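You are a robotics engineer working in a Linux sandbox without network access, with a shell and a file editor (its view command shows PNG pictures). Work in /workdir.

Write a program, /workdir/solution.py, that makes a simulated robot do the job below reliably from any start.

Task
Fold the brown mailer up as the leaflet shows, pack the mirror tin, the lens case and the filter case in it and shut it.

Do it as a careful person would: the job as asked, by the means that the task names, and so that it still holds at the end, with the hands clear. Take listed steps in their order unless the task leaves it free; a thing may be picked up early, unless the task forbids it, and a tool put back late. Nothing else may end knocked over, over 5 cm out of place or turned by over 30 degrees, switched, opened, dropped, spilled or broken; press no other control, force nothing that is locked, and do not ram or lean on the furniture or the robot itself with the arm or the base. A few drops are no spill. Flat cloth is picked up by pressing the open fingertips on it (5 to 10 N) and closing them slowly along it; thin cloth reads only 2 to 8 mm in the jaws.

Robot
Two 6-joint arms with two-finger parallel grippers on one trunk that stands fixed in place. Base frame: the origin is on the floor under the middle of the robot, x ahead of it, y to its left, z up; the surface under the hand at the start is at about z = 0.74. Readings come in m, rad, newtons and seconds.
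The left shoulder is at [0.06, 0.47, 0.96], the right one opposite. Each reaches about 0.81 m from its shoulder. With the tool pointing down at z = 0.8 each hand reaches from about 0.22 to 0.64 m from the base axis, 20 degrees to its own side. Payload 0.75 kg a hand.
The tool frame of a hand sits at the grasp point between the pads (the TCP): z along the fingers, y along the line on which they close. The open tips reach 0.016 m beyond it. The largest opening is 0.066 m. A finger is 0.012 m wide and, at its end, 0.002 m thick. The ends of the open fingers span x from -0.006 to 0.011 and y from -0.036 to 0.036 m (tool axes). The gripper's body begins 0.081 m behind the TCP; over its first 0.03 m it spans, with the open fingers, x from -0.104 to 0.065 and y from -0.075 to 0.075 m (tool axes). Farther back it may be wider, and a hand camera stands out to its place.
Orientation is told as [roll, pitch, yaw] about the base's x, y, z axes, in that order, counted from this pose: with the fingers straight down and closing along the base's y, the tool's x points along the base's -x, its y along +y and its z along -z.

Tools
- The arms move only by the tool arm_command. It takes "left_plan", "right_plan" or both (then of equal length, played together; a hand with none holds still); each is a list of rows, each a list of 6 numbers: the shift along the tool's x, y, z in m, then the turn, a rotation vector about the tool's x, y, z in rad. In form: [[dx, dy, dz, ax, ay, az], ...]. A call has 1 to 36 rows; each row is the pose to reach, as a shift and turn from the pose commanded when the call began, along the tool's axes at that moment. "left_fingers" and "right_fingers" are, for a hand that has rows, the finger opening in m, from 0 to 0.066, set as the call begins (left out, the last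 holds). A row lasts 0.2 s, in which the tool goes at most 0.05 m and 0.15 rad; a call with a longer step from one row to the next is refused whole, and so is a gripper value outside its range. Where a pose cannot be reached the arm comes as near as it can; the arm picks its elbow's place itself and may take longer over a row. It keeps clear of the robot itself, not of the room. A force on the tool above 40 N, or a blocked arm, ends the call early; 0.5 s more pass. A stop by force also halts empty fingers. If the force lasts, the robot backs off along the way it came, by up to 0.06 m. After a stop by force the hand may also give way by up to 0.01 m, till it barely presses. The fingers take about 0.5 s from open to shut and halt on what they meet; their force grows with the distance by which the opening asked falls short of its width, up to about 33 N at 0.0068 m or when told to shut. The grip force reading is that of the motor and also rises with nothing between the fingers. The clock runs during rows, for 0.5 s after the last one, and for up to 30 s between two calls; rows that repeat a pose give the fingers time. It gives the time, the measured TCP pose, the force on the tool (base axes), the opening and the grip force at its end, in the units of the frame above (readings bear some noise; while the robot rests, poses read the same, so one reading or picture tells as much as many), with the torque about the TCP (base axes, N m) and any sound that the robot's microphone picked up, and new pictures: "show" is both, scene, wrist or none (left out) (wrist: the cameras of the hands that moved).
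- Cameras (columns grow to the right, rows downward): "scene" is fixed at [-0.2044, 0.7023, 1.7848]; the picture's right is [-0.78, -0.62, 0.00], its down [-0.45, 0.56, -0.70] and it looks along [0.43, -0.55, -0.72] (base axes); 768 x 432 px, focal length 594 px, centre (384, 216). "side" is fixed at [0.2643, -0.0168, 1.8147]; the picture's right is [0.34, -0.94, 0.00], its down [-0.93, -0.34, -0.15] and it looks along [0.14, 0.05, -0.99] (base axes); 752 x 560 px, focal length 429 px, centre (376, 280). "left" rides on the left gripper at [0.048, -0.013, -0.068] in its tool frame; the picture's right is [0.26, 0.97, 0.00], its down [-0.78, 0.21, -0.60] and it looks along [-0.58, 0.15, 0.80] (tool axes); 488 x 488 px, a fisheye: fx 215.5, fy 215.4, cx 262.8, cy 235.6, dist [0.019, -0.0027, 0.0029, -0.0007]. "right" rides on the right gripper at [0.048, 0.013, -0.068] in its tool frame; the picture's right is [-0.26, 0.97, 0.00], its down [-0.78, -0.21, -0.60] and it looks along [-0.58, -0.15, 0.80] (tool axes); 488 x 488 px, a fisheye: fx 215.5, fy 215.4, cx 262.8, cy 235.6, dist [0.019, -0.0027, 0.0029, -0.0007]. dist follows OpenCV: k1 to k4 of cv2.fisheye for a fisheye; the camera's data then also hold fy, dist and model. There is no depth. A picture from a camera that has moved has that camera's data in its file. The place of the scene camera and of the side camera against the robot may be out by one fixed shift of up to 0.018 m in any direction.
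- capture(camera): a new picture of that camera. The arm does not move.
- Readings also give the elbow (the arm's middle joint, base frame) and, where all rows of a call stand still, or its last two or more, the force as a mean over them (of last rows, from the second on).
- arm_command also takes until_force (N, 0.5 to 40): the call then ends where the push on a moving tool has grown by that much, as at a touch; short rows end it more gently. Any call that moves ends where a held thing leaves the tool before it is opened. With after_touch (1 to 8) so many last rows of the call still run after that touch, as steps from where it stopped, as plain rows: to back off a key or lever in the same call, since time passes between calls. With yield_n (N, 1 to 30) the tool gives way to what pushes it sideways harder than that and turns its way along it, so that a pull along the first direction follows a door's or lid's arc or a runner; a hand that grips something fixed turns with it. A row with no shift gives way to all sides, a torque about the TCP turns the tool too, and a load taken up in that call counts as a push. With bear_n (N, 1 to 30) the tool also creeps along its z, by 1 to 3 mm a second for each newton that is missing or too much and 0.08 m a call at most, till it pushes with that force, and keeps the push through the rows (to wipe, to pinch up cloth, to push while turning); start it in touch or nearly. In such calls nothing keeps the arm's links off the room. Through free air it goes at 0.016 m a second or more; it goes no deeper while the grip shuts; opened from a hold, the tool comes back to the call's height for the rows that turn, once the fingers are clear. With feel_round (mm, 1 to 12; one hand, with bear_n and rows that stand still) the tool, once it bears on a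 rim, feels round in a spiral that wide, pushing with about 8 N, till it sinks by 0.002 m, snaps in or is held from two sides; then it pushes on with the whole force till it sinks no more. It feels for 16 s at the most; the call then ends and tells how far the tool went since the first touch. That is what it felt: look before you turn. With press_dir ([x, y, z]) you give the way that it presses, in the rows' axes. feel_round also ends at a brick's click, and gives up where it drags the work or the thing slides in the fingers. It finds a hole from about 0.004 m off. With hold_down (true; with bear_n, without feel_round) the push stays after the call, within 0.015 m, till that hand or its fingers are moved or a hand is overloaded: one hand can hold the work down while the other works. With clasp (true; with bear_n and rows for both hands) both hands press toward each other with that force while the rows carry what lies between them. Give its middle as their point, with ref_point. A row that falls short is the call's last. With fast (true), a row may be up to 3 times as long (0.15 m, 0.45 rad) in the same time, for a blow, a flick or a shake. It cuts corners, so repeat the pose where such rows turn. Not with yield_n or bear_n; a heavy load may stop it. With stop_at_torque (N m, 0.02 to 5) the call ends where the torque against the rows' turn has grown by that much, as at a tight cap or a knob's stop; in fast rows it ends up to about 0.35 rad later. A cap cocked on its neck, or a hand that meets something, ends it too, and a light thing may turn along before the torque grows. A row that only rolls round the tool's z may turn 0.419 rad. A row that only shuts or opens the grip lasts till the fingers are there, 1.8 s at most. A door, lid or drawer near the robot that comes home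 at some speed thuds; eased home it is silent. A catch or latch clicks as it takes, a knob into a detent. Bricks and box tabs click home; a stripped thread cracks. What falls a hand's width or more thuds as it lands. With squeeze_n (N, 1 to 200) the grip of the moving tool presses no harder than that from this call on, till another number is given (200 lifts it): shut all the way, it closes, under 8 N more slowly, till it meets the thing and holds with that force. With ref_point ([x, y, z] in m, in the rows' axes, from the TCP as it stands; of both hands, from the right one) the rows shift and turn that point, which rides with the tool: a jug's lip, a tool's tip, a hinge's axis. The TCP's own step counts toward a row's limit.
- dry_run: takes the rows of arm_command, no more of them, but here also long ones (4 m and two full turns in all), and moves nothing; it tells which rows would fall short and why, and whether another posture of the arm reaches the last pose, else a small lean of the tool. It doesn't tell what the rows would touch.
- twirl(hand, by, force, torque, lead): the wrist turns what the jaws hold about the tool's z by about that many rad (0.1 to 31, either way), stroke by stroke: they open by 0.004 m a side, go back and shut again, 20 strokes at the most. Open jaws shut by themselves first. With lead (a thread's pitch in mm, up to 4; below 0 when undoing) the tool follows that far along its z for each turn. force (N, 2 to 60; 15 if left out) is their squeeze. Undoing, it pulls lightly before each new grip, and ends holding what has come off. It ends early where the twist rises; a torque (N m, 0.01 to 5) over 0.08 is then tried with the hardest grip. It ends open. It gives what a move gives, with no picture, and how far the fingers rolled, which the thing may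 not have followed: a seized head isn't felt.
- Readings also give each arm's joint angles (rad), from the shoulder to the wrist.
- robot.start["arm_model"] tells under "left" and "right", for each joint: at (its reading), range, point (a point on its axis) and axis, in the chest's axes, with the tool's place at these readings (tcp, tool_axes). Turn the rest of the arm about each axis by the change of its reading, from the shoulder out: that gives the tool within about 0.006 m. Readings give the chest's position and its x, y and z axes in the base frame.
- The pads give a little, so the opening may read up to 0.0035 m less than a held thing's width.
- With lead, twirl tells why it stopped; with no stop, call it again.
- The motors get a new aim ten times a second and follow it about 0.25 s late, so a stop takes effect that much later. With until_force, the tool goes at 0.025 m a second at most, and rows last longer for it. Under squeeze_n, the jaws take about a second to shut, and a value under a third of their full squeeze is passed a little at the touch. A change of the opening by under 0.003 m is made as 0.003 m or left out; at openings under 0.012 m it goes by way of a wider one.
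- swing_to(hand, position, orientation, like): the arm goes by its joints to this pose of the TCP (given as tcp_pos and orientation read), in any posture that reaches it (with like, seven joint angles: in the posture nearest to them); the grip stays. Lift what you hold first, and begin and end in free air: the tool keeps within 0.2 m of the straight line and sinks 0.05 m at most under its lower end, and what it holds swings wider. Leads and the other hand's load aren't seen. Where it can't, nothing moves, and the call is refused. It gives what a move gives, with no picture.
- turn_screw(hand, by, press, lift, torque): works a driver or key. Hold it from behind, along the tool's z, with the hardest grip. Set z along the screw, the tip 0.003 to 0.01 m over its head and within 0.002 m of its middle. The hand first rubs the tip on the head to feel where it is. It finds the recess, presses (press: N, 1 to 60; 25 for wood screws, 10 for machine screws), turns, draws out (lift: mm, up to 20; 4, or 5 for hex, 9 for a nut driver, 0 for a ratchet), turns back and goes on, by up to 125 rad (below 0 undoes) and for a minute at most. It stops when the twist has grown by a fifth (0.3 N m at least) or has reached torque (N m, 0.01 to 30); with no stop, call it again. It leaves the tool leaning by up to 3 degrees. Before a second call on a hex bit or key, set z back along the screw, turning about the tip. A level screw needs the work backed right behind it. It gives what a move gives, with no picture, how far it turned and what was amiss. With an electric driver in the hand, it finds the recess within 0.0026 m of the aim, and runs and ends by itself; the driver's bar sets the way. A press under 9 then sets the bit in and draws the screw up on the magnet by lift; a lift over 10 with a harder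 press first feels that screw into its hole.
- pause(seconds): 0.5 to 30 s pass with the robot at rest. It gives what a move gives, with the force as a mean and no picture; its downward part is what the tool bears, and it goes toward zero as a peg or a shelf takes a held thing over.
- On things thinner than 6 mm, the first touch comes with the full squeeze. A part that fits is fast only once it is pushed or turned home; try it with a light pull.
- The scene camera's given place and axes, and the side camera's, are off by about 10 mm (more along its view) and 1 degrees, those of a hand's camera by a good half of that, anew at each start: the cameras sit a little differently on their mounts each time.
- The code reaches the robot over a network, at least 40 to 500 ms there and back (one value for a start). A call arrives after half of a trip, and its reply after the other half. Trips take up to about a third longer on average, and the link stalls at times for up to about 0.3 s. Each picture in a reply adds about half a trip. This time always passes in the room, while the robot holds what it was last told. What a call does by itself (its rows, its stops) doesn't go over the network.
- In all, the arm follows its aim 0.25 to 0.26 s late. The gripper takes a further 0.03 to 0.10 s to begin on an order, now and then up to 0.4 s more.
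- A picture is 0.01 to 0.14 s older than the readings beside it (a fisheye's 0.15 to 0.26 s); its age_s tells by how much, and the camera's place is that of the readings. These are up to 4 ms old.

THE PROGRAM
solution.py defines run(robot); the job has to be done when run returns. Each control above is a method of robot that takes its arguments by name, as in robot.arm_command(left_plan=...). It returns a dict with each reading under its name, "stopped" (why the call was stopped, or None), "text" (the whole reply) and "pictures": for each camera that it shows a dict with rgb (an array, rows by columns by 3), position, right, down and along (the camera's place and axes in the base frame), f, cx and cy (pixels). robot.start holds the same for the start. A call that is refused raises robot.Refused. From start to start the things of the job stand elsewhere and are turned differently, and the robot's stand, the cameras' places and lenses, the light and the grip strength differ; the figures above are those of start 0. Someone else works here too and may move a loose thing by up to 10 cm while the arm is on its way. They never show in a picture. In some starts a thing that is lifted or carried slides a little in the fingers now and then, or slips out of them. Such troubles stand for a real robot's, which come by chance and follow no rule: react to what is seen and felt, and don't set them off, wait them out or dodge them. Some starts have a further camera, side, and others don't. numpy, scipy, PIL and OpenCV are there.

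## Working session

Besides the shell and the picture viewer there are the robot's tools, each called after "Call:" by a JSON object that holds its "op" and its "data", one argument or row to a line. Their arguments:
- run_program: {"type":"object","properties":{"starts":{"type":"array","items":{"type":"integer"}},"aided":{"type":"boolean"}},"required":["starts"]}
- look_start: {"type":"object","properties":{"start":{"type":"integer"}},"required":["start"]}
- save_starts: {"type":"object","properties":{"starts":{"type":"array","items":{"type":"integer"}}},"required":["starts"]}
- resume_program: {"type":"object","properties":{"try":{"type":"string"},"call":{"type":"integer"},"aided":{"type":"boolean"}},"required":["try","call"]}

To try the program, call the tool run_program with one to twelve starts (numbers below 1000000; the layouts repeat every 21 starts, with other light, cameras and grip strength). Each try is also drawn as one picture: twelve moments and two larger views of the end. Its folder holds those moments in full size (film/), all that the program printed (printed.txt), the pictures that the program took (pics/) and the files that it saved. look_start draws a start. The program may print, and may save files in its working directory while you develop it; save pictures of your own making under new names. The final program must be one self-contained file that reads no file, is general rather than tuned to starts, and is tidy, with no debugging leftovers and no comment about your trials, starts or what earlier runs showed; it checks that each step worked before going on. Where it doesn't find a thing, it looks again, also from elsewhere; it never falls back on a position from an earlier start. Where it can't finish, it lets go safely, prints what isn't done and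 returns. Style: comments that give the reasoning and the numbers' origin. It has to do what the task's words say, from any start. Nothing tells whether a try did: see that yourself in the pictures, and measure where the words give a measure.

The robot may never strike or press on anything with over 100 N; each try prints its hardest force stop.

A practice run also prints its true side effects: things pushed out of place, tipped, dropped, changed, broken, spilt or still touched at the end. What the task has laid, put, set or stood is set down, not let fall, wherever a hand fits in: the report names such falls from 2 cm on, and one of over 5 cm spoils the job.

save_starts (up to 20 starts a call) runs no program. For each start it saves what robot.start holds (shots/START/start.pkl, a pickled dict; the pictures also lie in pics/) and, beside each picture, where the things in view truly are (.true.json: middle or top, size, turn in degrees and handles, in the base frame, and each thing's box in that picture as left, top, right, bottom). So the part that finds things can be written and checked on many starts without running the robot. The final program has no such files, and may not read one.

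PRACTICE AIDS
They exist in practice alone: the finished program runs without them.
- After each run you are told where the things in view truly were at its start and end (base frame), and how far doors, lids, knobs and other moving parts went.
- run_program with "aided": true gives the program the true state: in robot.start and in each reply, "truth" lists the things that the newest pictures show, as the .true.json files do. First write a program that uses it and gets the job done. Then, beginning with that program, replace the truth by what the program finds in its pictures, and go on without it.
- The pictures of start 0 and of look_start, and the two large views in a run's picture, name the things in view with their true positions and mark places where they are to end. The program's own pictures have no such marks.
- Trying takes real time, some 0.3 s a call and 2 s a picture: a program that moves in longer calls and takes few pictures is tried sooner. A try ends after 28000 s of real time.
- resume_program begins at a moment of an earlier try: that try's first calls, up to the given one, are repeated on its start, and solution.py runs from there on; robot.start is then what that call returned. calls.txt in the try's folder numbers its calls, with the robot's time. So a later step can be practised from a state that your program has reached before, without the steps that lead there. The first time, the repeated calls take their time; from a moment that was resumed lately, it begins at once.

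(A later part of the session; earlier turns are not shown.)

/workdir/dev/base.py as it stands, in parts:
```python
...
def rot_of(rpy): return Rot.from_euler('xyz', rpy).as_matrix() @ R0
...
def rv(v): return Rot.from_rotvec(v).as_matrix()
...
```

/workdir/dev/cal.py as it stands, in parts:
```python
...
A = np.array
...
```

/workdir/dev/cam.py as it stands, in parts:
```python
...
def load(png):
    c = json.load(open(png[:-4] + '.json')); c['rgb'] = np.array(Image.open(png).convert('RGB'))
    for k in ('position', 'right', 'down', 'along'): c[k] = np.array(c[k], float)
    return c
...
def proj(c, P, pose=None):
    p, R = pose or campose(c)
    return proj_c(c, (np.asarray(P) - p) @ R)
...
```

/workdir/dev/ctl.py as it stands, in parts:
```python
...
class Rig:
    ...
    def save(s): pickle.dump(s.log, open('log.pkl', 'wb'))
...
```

Call:
{"op": "resume_program", "data": {
  "try": "008_start9",
  "call": 32,
  "aided": true
}}

```text
start 9: the program ran to its end; ended at 163 s after 20 calls; force stops 0; side effects: optics mailer is still touched; picture: runs/009_start9/film.png
truly, at the start (base frame, m): brown mailer middle [0.367, 0.065, 0.741], turned -97.0 degrees; mirror tin middle [0.365, 0.356, 0.748], turned 42.0 degrees; brown mailer inside top [0.371, 0.064, 0.743], turned -97.0 degrees; lens case middle [0.554, 0.258, 0.748], turned -77.0 degrees; filter case middle [0.257, -0.204, 0.748], turned 59.0 degrees; brown mailer right wall top middle [0.349, -0.089, 0.741], turned to -0.0 degrees (shut 90.0, open 0.0); brown mailer right outer wall middle [0.352, -0.057, 0.741], turned to -0.0 degrees (shut 90.0, open 0.0); brown mailer right inner wall middle [0.345, -0.12, 0.741], turned to -0.0 degrees (shut 90.0, open 0.0);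 brown mailer right front ear middle [0.275, -0.037, 0.741], turned to -0.0 degrees (shut 90.0, open 0.0); brown mailer right back ear middle [0.432, -0.056, 0.741], turned to 0.0 degrees (shut 90.0, open 0.0); brown mailer right lid wing middle [0.513, -0.056, 0.741], turned to 0.0 degrees (shut 90.0, open 0.0); brown mailer front wall middle [0.287, 0.074, 0.741], turned to 0.0 degrees (shut 90.0, open 0.0); brown mailer back wall middle [0.447, 0.055, 0.741], turned to -0.0 degrees (shut 90.0, open 0.0); brown mailer left inner wall middle [0.389, 0.25, 0.741], turned to -0.0 degrees (shut 90.0, open 0.0); brown mailer left wall top middle [0.385, 0.219, 0.741], turned to -0.0 degrees (shut 90.0, open 0.0); brown mailer lid middle [0.525, 0.046, 0.741], turned to -0.0 degrees (shut 90.0, open 0.0)
truly, at the end (base frame, m): brown mailer middle [0.371, 0.064, 0.741], turned -96.0 degrees; mirror tin middle [0.365, 0.356, 0.748], turned 42.0 degrees; brown mailer inside top [0.374, 0.064, 0.743], turned -96.0 degrees; lens case middle [0.554, 0.258, 0.748], turned -77.0 degrees; filter case middle [0.257, -0.204, 0.748], turned 59.0 degrees; brown mailer right inner wall middle [0.354, -0.086, 0.77], turned to 92.3 degrees (shut 90.0, open 0.0); brown mailer right wall top middle [0.354, -0.09, 0.742], turned to 10.6 degrees (shut 90.0, open 0.0); brown mailer right outer wall middle [0.357, -0.057, 0.741], turned to 0.0 degrees (shut 90.0, open 0.0); brown mailer right back ear middle [0.437, -0.056, 0.742], turned to 0.0 degrees (shut 90.0, open 0.0); brown mailer left outer wall middle [0.384, 0.186, 0.742], turned to 0.1 degrees (shut 90.0, open 0.0); brown mailer front wall middle [0.291, 0.073, 0.742], turned to 0.1 degrees (shut 90.0, open 0.0); brown mailer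 back wall middle [0.451, 0.056, 0.741], turned to 0.0 degrees (shut 90.0, open 0.0); brown mailer left front ear middle [0.304, 0.185, 0.742], turned to 0.0 degrees (shut 90.0, open 0.0); brown mailer left back ear middle [0.461, 0.167, 0.742], turned to 0.0 degrees (shut 90.0, open 0.0); brown mailer left wall top middle [0.387, 0.218, 0.742], turned to -0.0 degrees (shut 90.0, open 0.0); brown mailer right front ear middle [0.28, -0.039, 0.742], turned to -0.0 degrees (shut 90.0, open 0.0)
truly, parts that move: brown mailer right wall top turns from 90 (shut) to 0 (open) degrees: -0 at the start, -0 to 23.1 on the way, 10.6 at the end; brown mailer right outer wall turns from 90 (shut) to 0 (open) degrees: -0 at the start, -0.1 to 4.3 on the way, 0 at the end; brown mailer right inner wall turns from 90 (shut) to 0 (open) degrees: -0 at the start, -0 to 154.4 on the way, 92.3 at the end; brown mailer right front ear turns from 90 (shut) to 0 (open) degrees: -0 at the start, -0 to -0 on the way, -0 at the end; brown mailer right back ear turns from 90 (shut) to 0 (open) degrees: 0 at the start, 0 to 0 on the way, 0 at the end; brown mailer right lid wing turns from 90 (shut) to 0 (open) degrees: 0 at the start, 0 to 0 on the way, 0 at the end; brown mailer front wall turns from 90 (shut) to 0 (open) degrees: 0 at the start, 0 to 0.1 on the way, 0.1 at the end; brown mailer back wall turns from 90 (shut) to 0 (open) degrees: -0 at the start, -0 to -0 on the way, 0 at the end
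top60 r [181.3  26.2  36.5] lag [ 0.  1. -1.] F [ 3.8 -1.7 -0.4] w66.0 riw=52 row=4 rwt=4 ([1.0, 0.0, 1.0], -96.0, 0) 
  back r [198.3  26.6  17.4] lag [ 1.  2. -0.] F [-1.   0.4  2. ] w66.0 riw=40 row=1 rwt=3 ([1.0, 0.0, 1.0], -96.0, 0) 
top90 r [162.4  26.9  42.2] lag [ 2.  2. -2.] F [ 6.3 -2.5  0.9] w66.0 riw=74 row=4 rwt=9 ([1.0, 0.0, 1.0], -96.0, 0) 
  back r [196.5  27.3  16.5] lag [-0.  2. -1.] F [-2.   1.   1.9] w66.0 riw=40 row=1 rwt=3 ([1.0, 0.0, 1.0], -96.0, 0) 
top90 r [163.9  27.   42.5] lag [ 4.  2. -1.] F [ 5.7 -3.6  1.6] w66.0 riw=73 row=4 rwt=8 ([1.0, 0.0, 1.0], -96.0, 0) 
  back r [198.1  26.2  16.4] lag [ 1.  1. -1.] F [-0.6 -0.1  1.2] w66.0 riw=40 row=1 rwt=3 ([1.0, 0.0, 1.0], -96.0, 0) 
top120 r [141.   27.5  37.7] lag [ 2.  2. -1.] F [ 6.6 -3.1  1.7] w66.0 riw=106 row=3 rwt=12 ([1.0, 0.0, 1.0], -96.0, 0) 
  back r [198.4  26.1  15.8] lag [ 1.  1. -2.] F [-1.   1.2  1.1] w66.0 riw=52 row=1 rwt=3 ([1.0, 0.0, 1.0], -96.0, 0) 
top150 r [126.6  27.8  23.9] lag [ 4.  3. -1.] F [ 5.9 -2.6  2.7] w66.0 riw=137 row=2 rwt=11 ([1.0, 0.0, 1.0], -96.0, 0) 
  back r [198.2  26.7  18. ] lag [1. 2. 0.] F [-1.1  1.1  1.6] w66.0 riw=70 row=1 rwt=3 ([1.0, 0.0, 1.0], -96.0, 0) 
top175 r [118.5  27.1   7.5] lag [2. 2. 0.] F [ 6.6 -3.1  4.8] w66.0 riw=154 rwt=21 ([1.0, 0.0, 1.0], -96.0, 0) 
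  back r [198.1  27.   16.4] lag [ 1.  2. -1.] F [-1.5  0.9  2. ] w66.0 riw=80 rwt=7 ([1.0, 0.0, 1.0], -96.0, 0) 
top175 r [118.1  26.8   7.3] lag [2. 2. 0.] F [ 6.2 -3.3  3.3] w66.0 riw=154 rwt=21 ([1.0, 0.0, 1.0], -96.0, 0) 
  back r [198.5  27.4  18. ] lag [2. 2. 1.] F [-1.2  0.2  2.2] w66.0 riw=92 rwt=11 ([1.0, 0.0, 1.0], -96.0, 0) 
wait r [201.7  25.6  12.3] lag [ 4.  1. -5.] F [ 0.  -1.2  1.9] w66.0 riw=92 rwt=11 ([1.0, 1.0, 1.0], -96.0, 0)
```

```bash
cd /workdir
cat > dev/model.py <<'E'
def mirror(poly): return [(-x, y) for x, y in poly][::-1]
def sym(half): return half + mirror(half)
EAR = [(90, 54.5), (135, 54.5), (136.8, 57), (136.8, 91.3), (111, 104.5), (90, 109.2)]
# name: parent, a point on the crease, the direction across it, outline
PANELS = {
    'base': (None, None, None, sym([(93.4, -51.5), (93.4, 51.5)])),
    'front': ('base', (0, -51.5), (0, -1), sym([(.01, -100), (5, -101.5), (8.3, -105), (9.5, -109.2), (90, -109.2), (90, -51.5)])),
    'back': ('base', (0, 51.5), (0, 1), sym([(90, 51.5), (90, 109.2)])),
    'lid': ('back', (0, 109.2), (0, 1), sym([(82.2, 109.2), (82.2, 209.1)])),
    'tuck': ('lid', (0, 209.1), (0, 1), sym([(77, 209.1), (77, 240), (74.4, 249.7), (67.5, 256.6), (58, 259.7)]))}
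for _n, _s in (('R', 1), ('L', -1)):
    _f = (lambda p: p) if _s > 0 else mirror
    PANELS.update({
        'fear' + _n: ('front', (90 * _s, -80), (_s, 0), _f([(x, -y) for x, y in EAR][::-1])),
        'bear' + _n: ('back', (90 * _s, 80), (_s, 0), _f(EAR)),
        'wing' + _n: ('lid', (82.2 * _s, 160), (_s, 0), _f([(82.2, 110.5), (95, 114), (110, 126), (123.3, 142.5), (130.2, 160), (130.6, 170), (130, 184.3), (82.2, 201.8)])),
        'outer' + _n: ('base', (93.4 * _s, 0), (_s, 0), _f([(93.4, -52.4), (151.3, -52.4), (151.3, 52.4), (93.4, 52.4)])),
        'top' + _n: ('outer' + _n, (151.3 * _s, 0), (_s, 0), _f([(151.3, -48.4), (158.4, -48.4), (158.4, 48.4), (151.3, 48.4)])),
        'inner' + _n: ('top' + _n, (158.4 * _s, 0), (_s, 0), _f([(158.4, -48.4), (213, -45.2), (213, 45.2), (158.4, 48.4)]))})
def placed(ang):
    """panel -> (R, t): flat point (x, y, 0 = mid-plane; mm) to the box frame (z over the table)"""
    T = {}
    for n, (par, at, out, _) in PANELS.items():
        if par is None: T[n] = (np.eye(3), A([0, 0, 1.5])); continue
        R = rv(A([out[1], -out[0], 0.]) * np.radians(ang.get(n, 0))); a = A([*at, 0.]); Rp, tp = T[par]
        T[n] = (Rp @ R, Rp @ (a - R @ a) + tp)
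    return T
def on(ang, n, x, y, z=0):
    R, t = placed(ang)[n]; return R @ A([x, y, z], float) + t
def hexa(c, n=(5, 5, 5)):
    """surface points of a hexahedron given by two rectangles (x0,x1,y0,y1,z)"""
    U = np.stack(np.meshgrid(*[np.linspace(0, 1, k) for k in n], indexing='ij'), -1).reshape(-1, 3); U = U[((U == 0) | (U == 1)).any(1)]
    r = A(c[0]) * (1 - U[:, 2:]) + A(c[1]) * U[:, 2:]
    return np.c_[r[:, 0] + (r[:, 1] - r[:, 0]) * U[:, 0], r[:, 2] + (r[:, 3] - r[:, 2]) * U[:, 1], r[:, 4]]
def hand_parts(h, w):
    g = w * 500; s = 1 if h == 'right' else -1; P = {}
    f = np.vstack([hexa(((-1.2, 8.5, g, g + 2.2, 16), (-17.2, 18, g + 4.3, g + 21.4, -30)), (4, 3, 12)), hexa(((-17.2, 18, g + 4.3, g + 21.4, -30), (-27, 30, g + 7, g + 33, -60)), (5, 4, 5)), hexa(((-27, 30, g + 7, g + 33, -60), (-22, 22, g + 5, g + 36, -81)), (5, 4, 3))])
    P['f+'] = f; P['f-'] = f * [1, -1, 1]
    P['rail'] = hexa(((-32, 28, -75, 75, -81), (-32, 28, -75, 75, -113)), (7, 15, 4))
    P['body'] = hexa(((-30, 30, -35, 35, -113), (-30, 30, -35, 35, -215)), (5, 5, 9))
    P['d405'] = np.vstack([hexa(((-104, -62, -22, 22, -100), (-98, -56, -22, 22, -138)), (6, 6, 5)), hexa(((-62, -30, -14, 14, -115), (-62, -30, -14, 14, -140)), (4, 3, 3))])
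    P['fish'] = hexa(((36, 65, 13 * s - 14, 13 * s + 14, -62), (36, 65, 13 * s - 14, 13 * s + 14, -92)), (5, 5, 5))
    return P
E
cat > t10.py <<'E'
for f in ('base','cam','flat','cal','model'): exec(open(f'dev/{f}.py').read())
ims=[]
for s,cam,h in ((14,'side','right'),(9,'scene','left'),(12,'scene','left'),(19,'scene','right')):
    d=pickle.load(open(f'shots/{s}/start.pkl','rb')); c=d['pictures'][cam]; p=A(d[h+'_tcp_pos']); R=rot_of(d[h+'_orientation'])
    u0=proj(c,p+R@[0,0,-.07]).astype(int); im=cv2.resize((255*(c['rgb']/255.)**.6).astype(np.uint8),None,fx=3,fy=3,interpolation=cv2.INTER_CUBIC)
    for (n,P),col in zip(hand_parts(h,.066).items(),[(255,0,0),(255,0,0),(0,255,0),(0,255,255),(255,255,0),(255,0,255)]):
        hull=cv2.convexHull((proj(c,p+P@R.T/1000)*3+1).astype(np.int32)); cv2.polylines(im,[hull],True,col,1)
    im=np.pad(im,((400,400),(400,400),(0,0))); ims.append(im[u0[1]*3+400-270:u0[1]*3+400+270,u0[0]*3+400-300:u0[0]*3+400+300])
Image.fromarray(np.vstack([np.hstack(ims[:2]),np.hstack(ims[2:])])).save('v/a.png')
E
python3 t10.py
```

```text
(no output)
```

View /workdir/v/a.png

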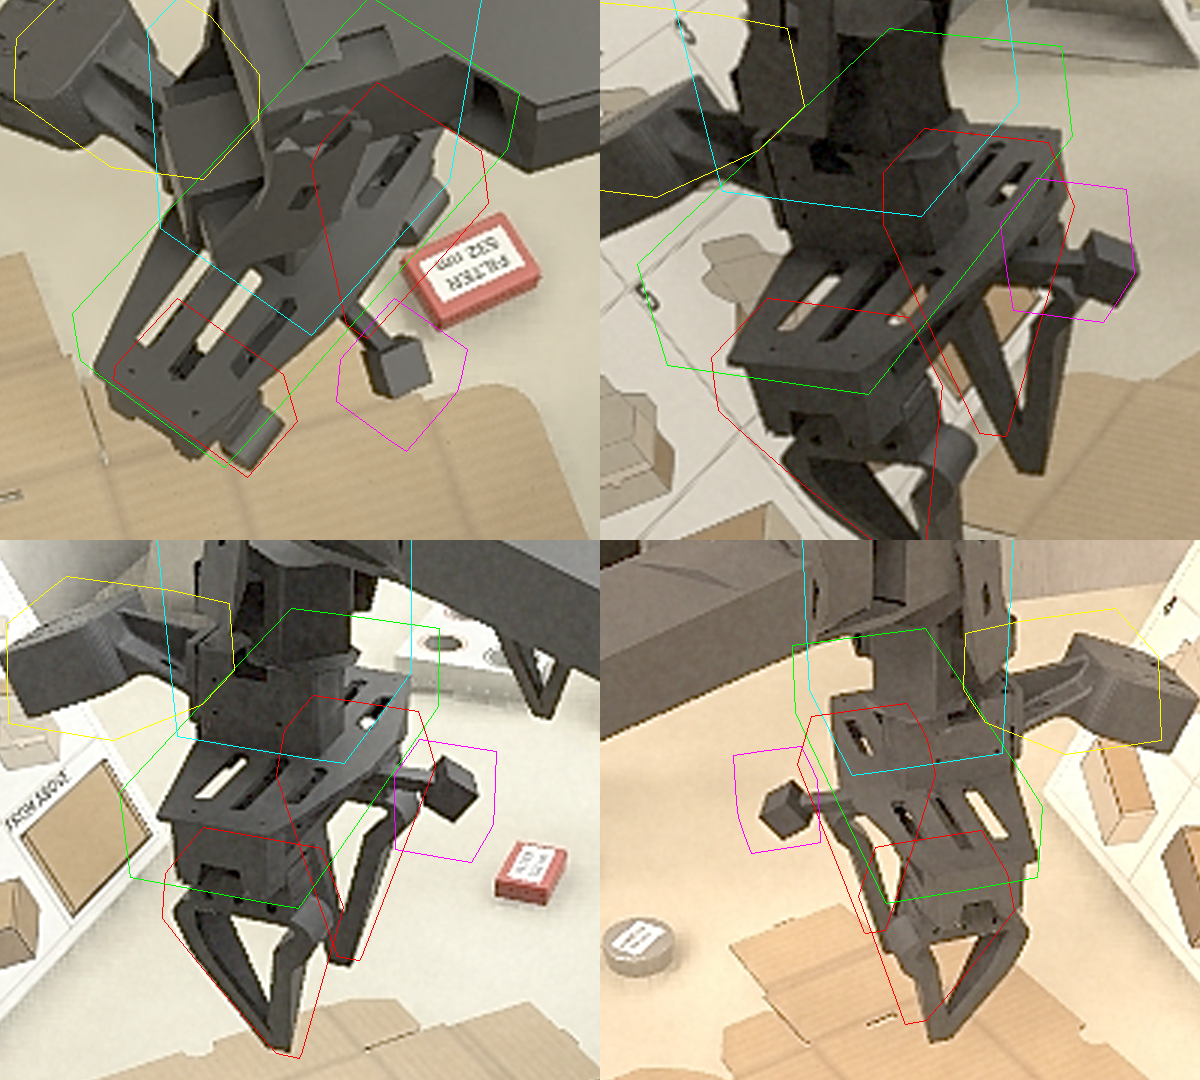

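```bash
cd /workdir; ls; ls dev runs; cat mk.py; cat dev/base.py
```

```text
calib003.pkl
dev
geom0.py
lg.py
mk.py
mont.py
pics
runs
shots
showtruth.py
solution.py
start0
t1.py
t10.py
t2.py
t3.py
t4.py
t5.py
t6.py
t7.py
t8.py
t9.py
v
dev:
base.py
cal.py
cam.py
ctl.py
e1.py
e2.py
e3.py
e4.py
e5.py
e6.py
e7.py
flat.py
model.py

runs:
002_start0
003_start19
003_start2
003_start5
004_start9
005_start9
006_start9
007_start3
007_start9
008_start9
009_start9
import sys,pickle,base64
# mk.py exp [run call]
src=''.join(open(f'dev/{f}.py').read() for f in ('base','cam','flat','cal','ctl'))
st=None
if len(sys.argv)>2:
    L=pickle.load(open(f'runs/{sys.argv[2]}/log.pkl','rb')); n=int(sys.argv[3]) if len(sys.argv)>3 else len(L)
    st=L[n-1][5]
src+='STATE = pickle.loads(%r)\n'%pickle.dumps(st)
open('solution.py','w').write(src+open(f'dev/{sys.argv[1]}.py').read())
import time, pickle, os
import numpy as np
from scipy.spatial.transform import Rotation as Rot
np.set_printoptions(precision=4, suppress=True, linewidth=200)
R0 = np.diag([-1.0, 1.0, -1.0])
def rot_of(rpy): return Rot.from_euler('xyz', rpy).as_matrix() @ R0
def rpy_of(R): return Rot.from_matrix(R @ R0).as_euler('xyz')
def rv(v): return Rot.from_rotvec(v).as_matrix()
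def logR(R): return Rot.from_matrix(R).as_rotvec()
def unit(v):
    v = np.asarray(v, float); return v / np.linalg.norm(v)
def axes(z, y):
    z = unit(z); y = np.asarray(y, float); y = unit(y - z * (y @ z))
    return np.column_stack([np.cross(y, z), y, z])
class Bot:
    def __init__(s, robot, cmd=None):
        s.r = robot; s.last = robot.start; s.log = []
        s.cmd = cmd or {h: s.pose(h) for h in ('left', 'right')}
    def pose(s, h): return np.array(s.last[h + '_tcp_pos']), rot_of(s.last[h + '_orientation'])
    def call(s, name, **k):
        t = time.time(); r = getattr(s.r, name)(**k)
        if 'left_tcp_pos' in r: s.last = r
        s.log.append((name, k, {a: b for a, b in r.items() if a != 'pictures'}, dict(s.cmd), time.time() - t))
        return r
    def save(s): pickle.dump(s.log, open('log.pkl', 'wb'))
    def go(s, left=None, right=None, step=0.03, turn=0.12, hold=0, **k):
        """left/right: lists of (p, R) waypoints of equal length"""
        W = {h: w if isinstance(w, list) else [w] for h, w in (('left', left), ('right', right)) if w is not None}
        n = len(next(iter(W.values()))); P = {h: [] for h in W}; prev = {h: s.cmd[h] for h in W}
        for i in range(n):
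            m = 1
            for h in W:
                p, R = W[h][i]
                m = max(m, int(np.ceil(np.linalg.norm(p - prev[h][0]) / step - 1e-6)), int(np.ceil(np.linalg.norm(logR(prev[h][1].T @ R)) / turn - 1e-6)))
            for h in W:
                p, R = W[h][i]; p = np.asarray(p, float); w = logR(prev[h][1].T @ R)
                P[h] += [(prev[h][0] + (p - prev[h][0]) * j / m, prev[h][1] @ rv(w * j / m)) for j in range(1, m + 1)]
                prev[h] = (p, R)
        for h in W: P[h] += [P[h][-1]] * hold
        N = len(next(iter(P.values())))
        for h in W:
            Q = [ik(h, *x) for x in P[h]]
            if any(q is None for q in Q): print('UNREACHABLE', h)
            elif min(q[4] for q in Q) < .15 or np.any(np.max(Q, 0) > QHI) or np.any(np.min(Q, 0) < QLO): print('RISKY', h, np.round(np.min(Q, 0), 2), np.round(np.max(Q, 0), 2))
        for a in range(0, N, 36):
            kk = dict(k)
            if a + 36 < N: kk.pop('show', None)
            for h in W:
                p0, Rc = s.cmd[h]
                kk[h + '_plan'] = [[float(x) for x in np.r_[Rc.T @ (p - p0), logR(Rc.T @ R)]] for p, R in P[h][a:a + 36]]
                s.cmd[h] = P[h][a:a + 36][-1]
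            r = s.call('arm_command', **kk)
            odd = [x for x in r['text'].split('\n') if 'short' in x or 'reach' in x]
            if odd: print('SHORT', len(s.log), odd)
            if r['stopped']:
                print('STOPPED', r['stopped']); break
        return r
    def err(s, h):
        p, R = s.pose(h); return (p - s.cmd[h][0]) * 1000, np.degrees(logR(R @ s.cmd[h][1].T))
    def rep(s, h, tag=''):
        e, a = s.err(h)
        print(tag, h, 't=%.1f' % s.last['time_s'], 'p', np.round(s.pose(h)[0] * 1000, 1), 'err', np.round(e, 1), np.round(a, 1), 'F', s.last[h + '_wrist_force'], 'w', s.last[h + '_grip_width'])
def truth(r): return {t['name'].replace('brown mailer ', ''): t for t in r.get('truth', [])} if not isinstance(r.get('truth'), dict) else {t['name'].replace('brown mailer ', ''): t for t in r['truth']['things']}
# ---- kinematics
SH = {'left': np.array([.06, .47, .96]), 'right': np.array([.06, -.47, .96])}
SG = {'left': -1.0, 'right': 1.0}
L1, A1, L2, L3 = 0.30585, 0.1958, 0.3, 0.2
def Rx(a): c, s = np.cos(a), np.sin(a); return np.array([[1, 0, 0], [0, c, -s], [0, s, c]])
def Ry(a): c, s = np.cos(a), np.sin(a); return np.array([[c, 0, s], [0, 1, 0], [-s, 0, c]])
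def Rz(a): c, s = np.cos(a), np.sin(a); return np.array([[c, -s, 0], [s, c, 0], [0, 0, 1]])
RT = np.array([[0, 0, 1.], [0, 1, 0], [-1, 0, 0]])
def fk(h, q):
    """q: six angles"""
    g = SG[h]; R = Rz(g * q[0]); e = SH[h] + R @ Ry(q[1] + A1) @ [0, 0, L1]
    R = R @ Ry(q[1] + q[2] - np.pi / 2); w = e + R[:, 0] * L2
    R = R @ Rx(g * q[3]) @ Ry(q[4]) @ Rx(g * q[5])
    return w + R[:, 0] * L3, R @ RT
def ik(h, p, R, flip=False):
    g = SG[h]; d = p - R[:, 2] * L3 - SH[h]; r = np.hypot(d[0], d[1]); D = np.linalg.norm(d)
    if D > L1 + L2: return None
    az = np.arctan2(d[1], d[0]); a = np.arccos((L1**2 + D * D - L2**2) / (2 * L1 * D)); b = np.arccos((L2**2 + D * D - L1**2) / (2 * L2 * D))
    el = np.arctan2(d[2], r); q1 = np.pi / 2 - el - a - A1; fp = b - el
    M = (Rz(az) @ Ry(fp)).T @ R @ RT.T
    q4 = np.arccos(np.clip(M[0, 0], -1, 1)); q3 = np.arctan2(M[1, 0], -M[2, 0]); q5 = np.arctan2(M[0, 1], M[0, 2])
    if flip: q4 = -q4; q3 -= np.pi * np.sign(q3); q5 -= np.pi * np.sign(q5)
    return np.array([g * az, q1, fp - q1 + np.pi / 2, g * q3, q4, g * q5])
QLO = np.array([-3.054, -1.815, .035, -3.054, -1.83, -3.054]); QHI = np.array([3.054, 1.2217, 3.1067, 3.054, 2.199, 3.054])
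def ok(h, p, R, m=0.05):
    q = ik(h, p, R); return q is not None and np.all(q > QLO + m) and np.all(q < QHI - m)
def joints(r, h): return np.delete(np.array(r[h + '_joint angles']), 2)
def jac(h, q):
    p, R = fk(h, q); J = np.zeros((6, 6))
    for j in range(6):
        p2, R2 = fk(h, q + np.eye(6)[j] * 1e-6); J[:, j] = np.r_[p2 - p, logR(R2 @ R.T)] / 1e-6
    return J
```

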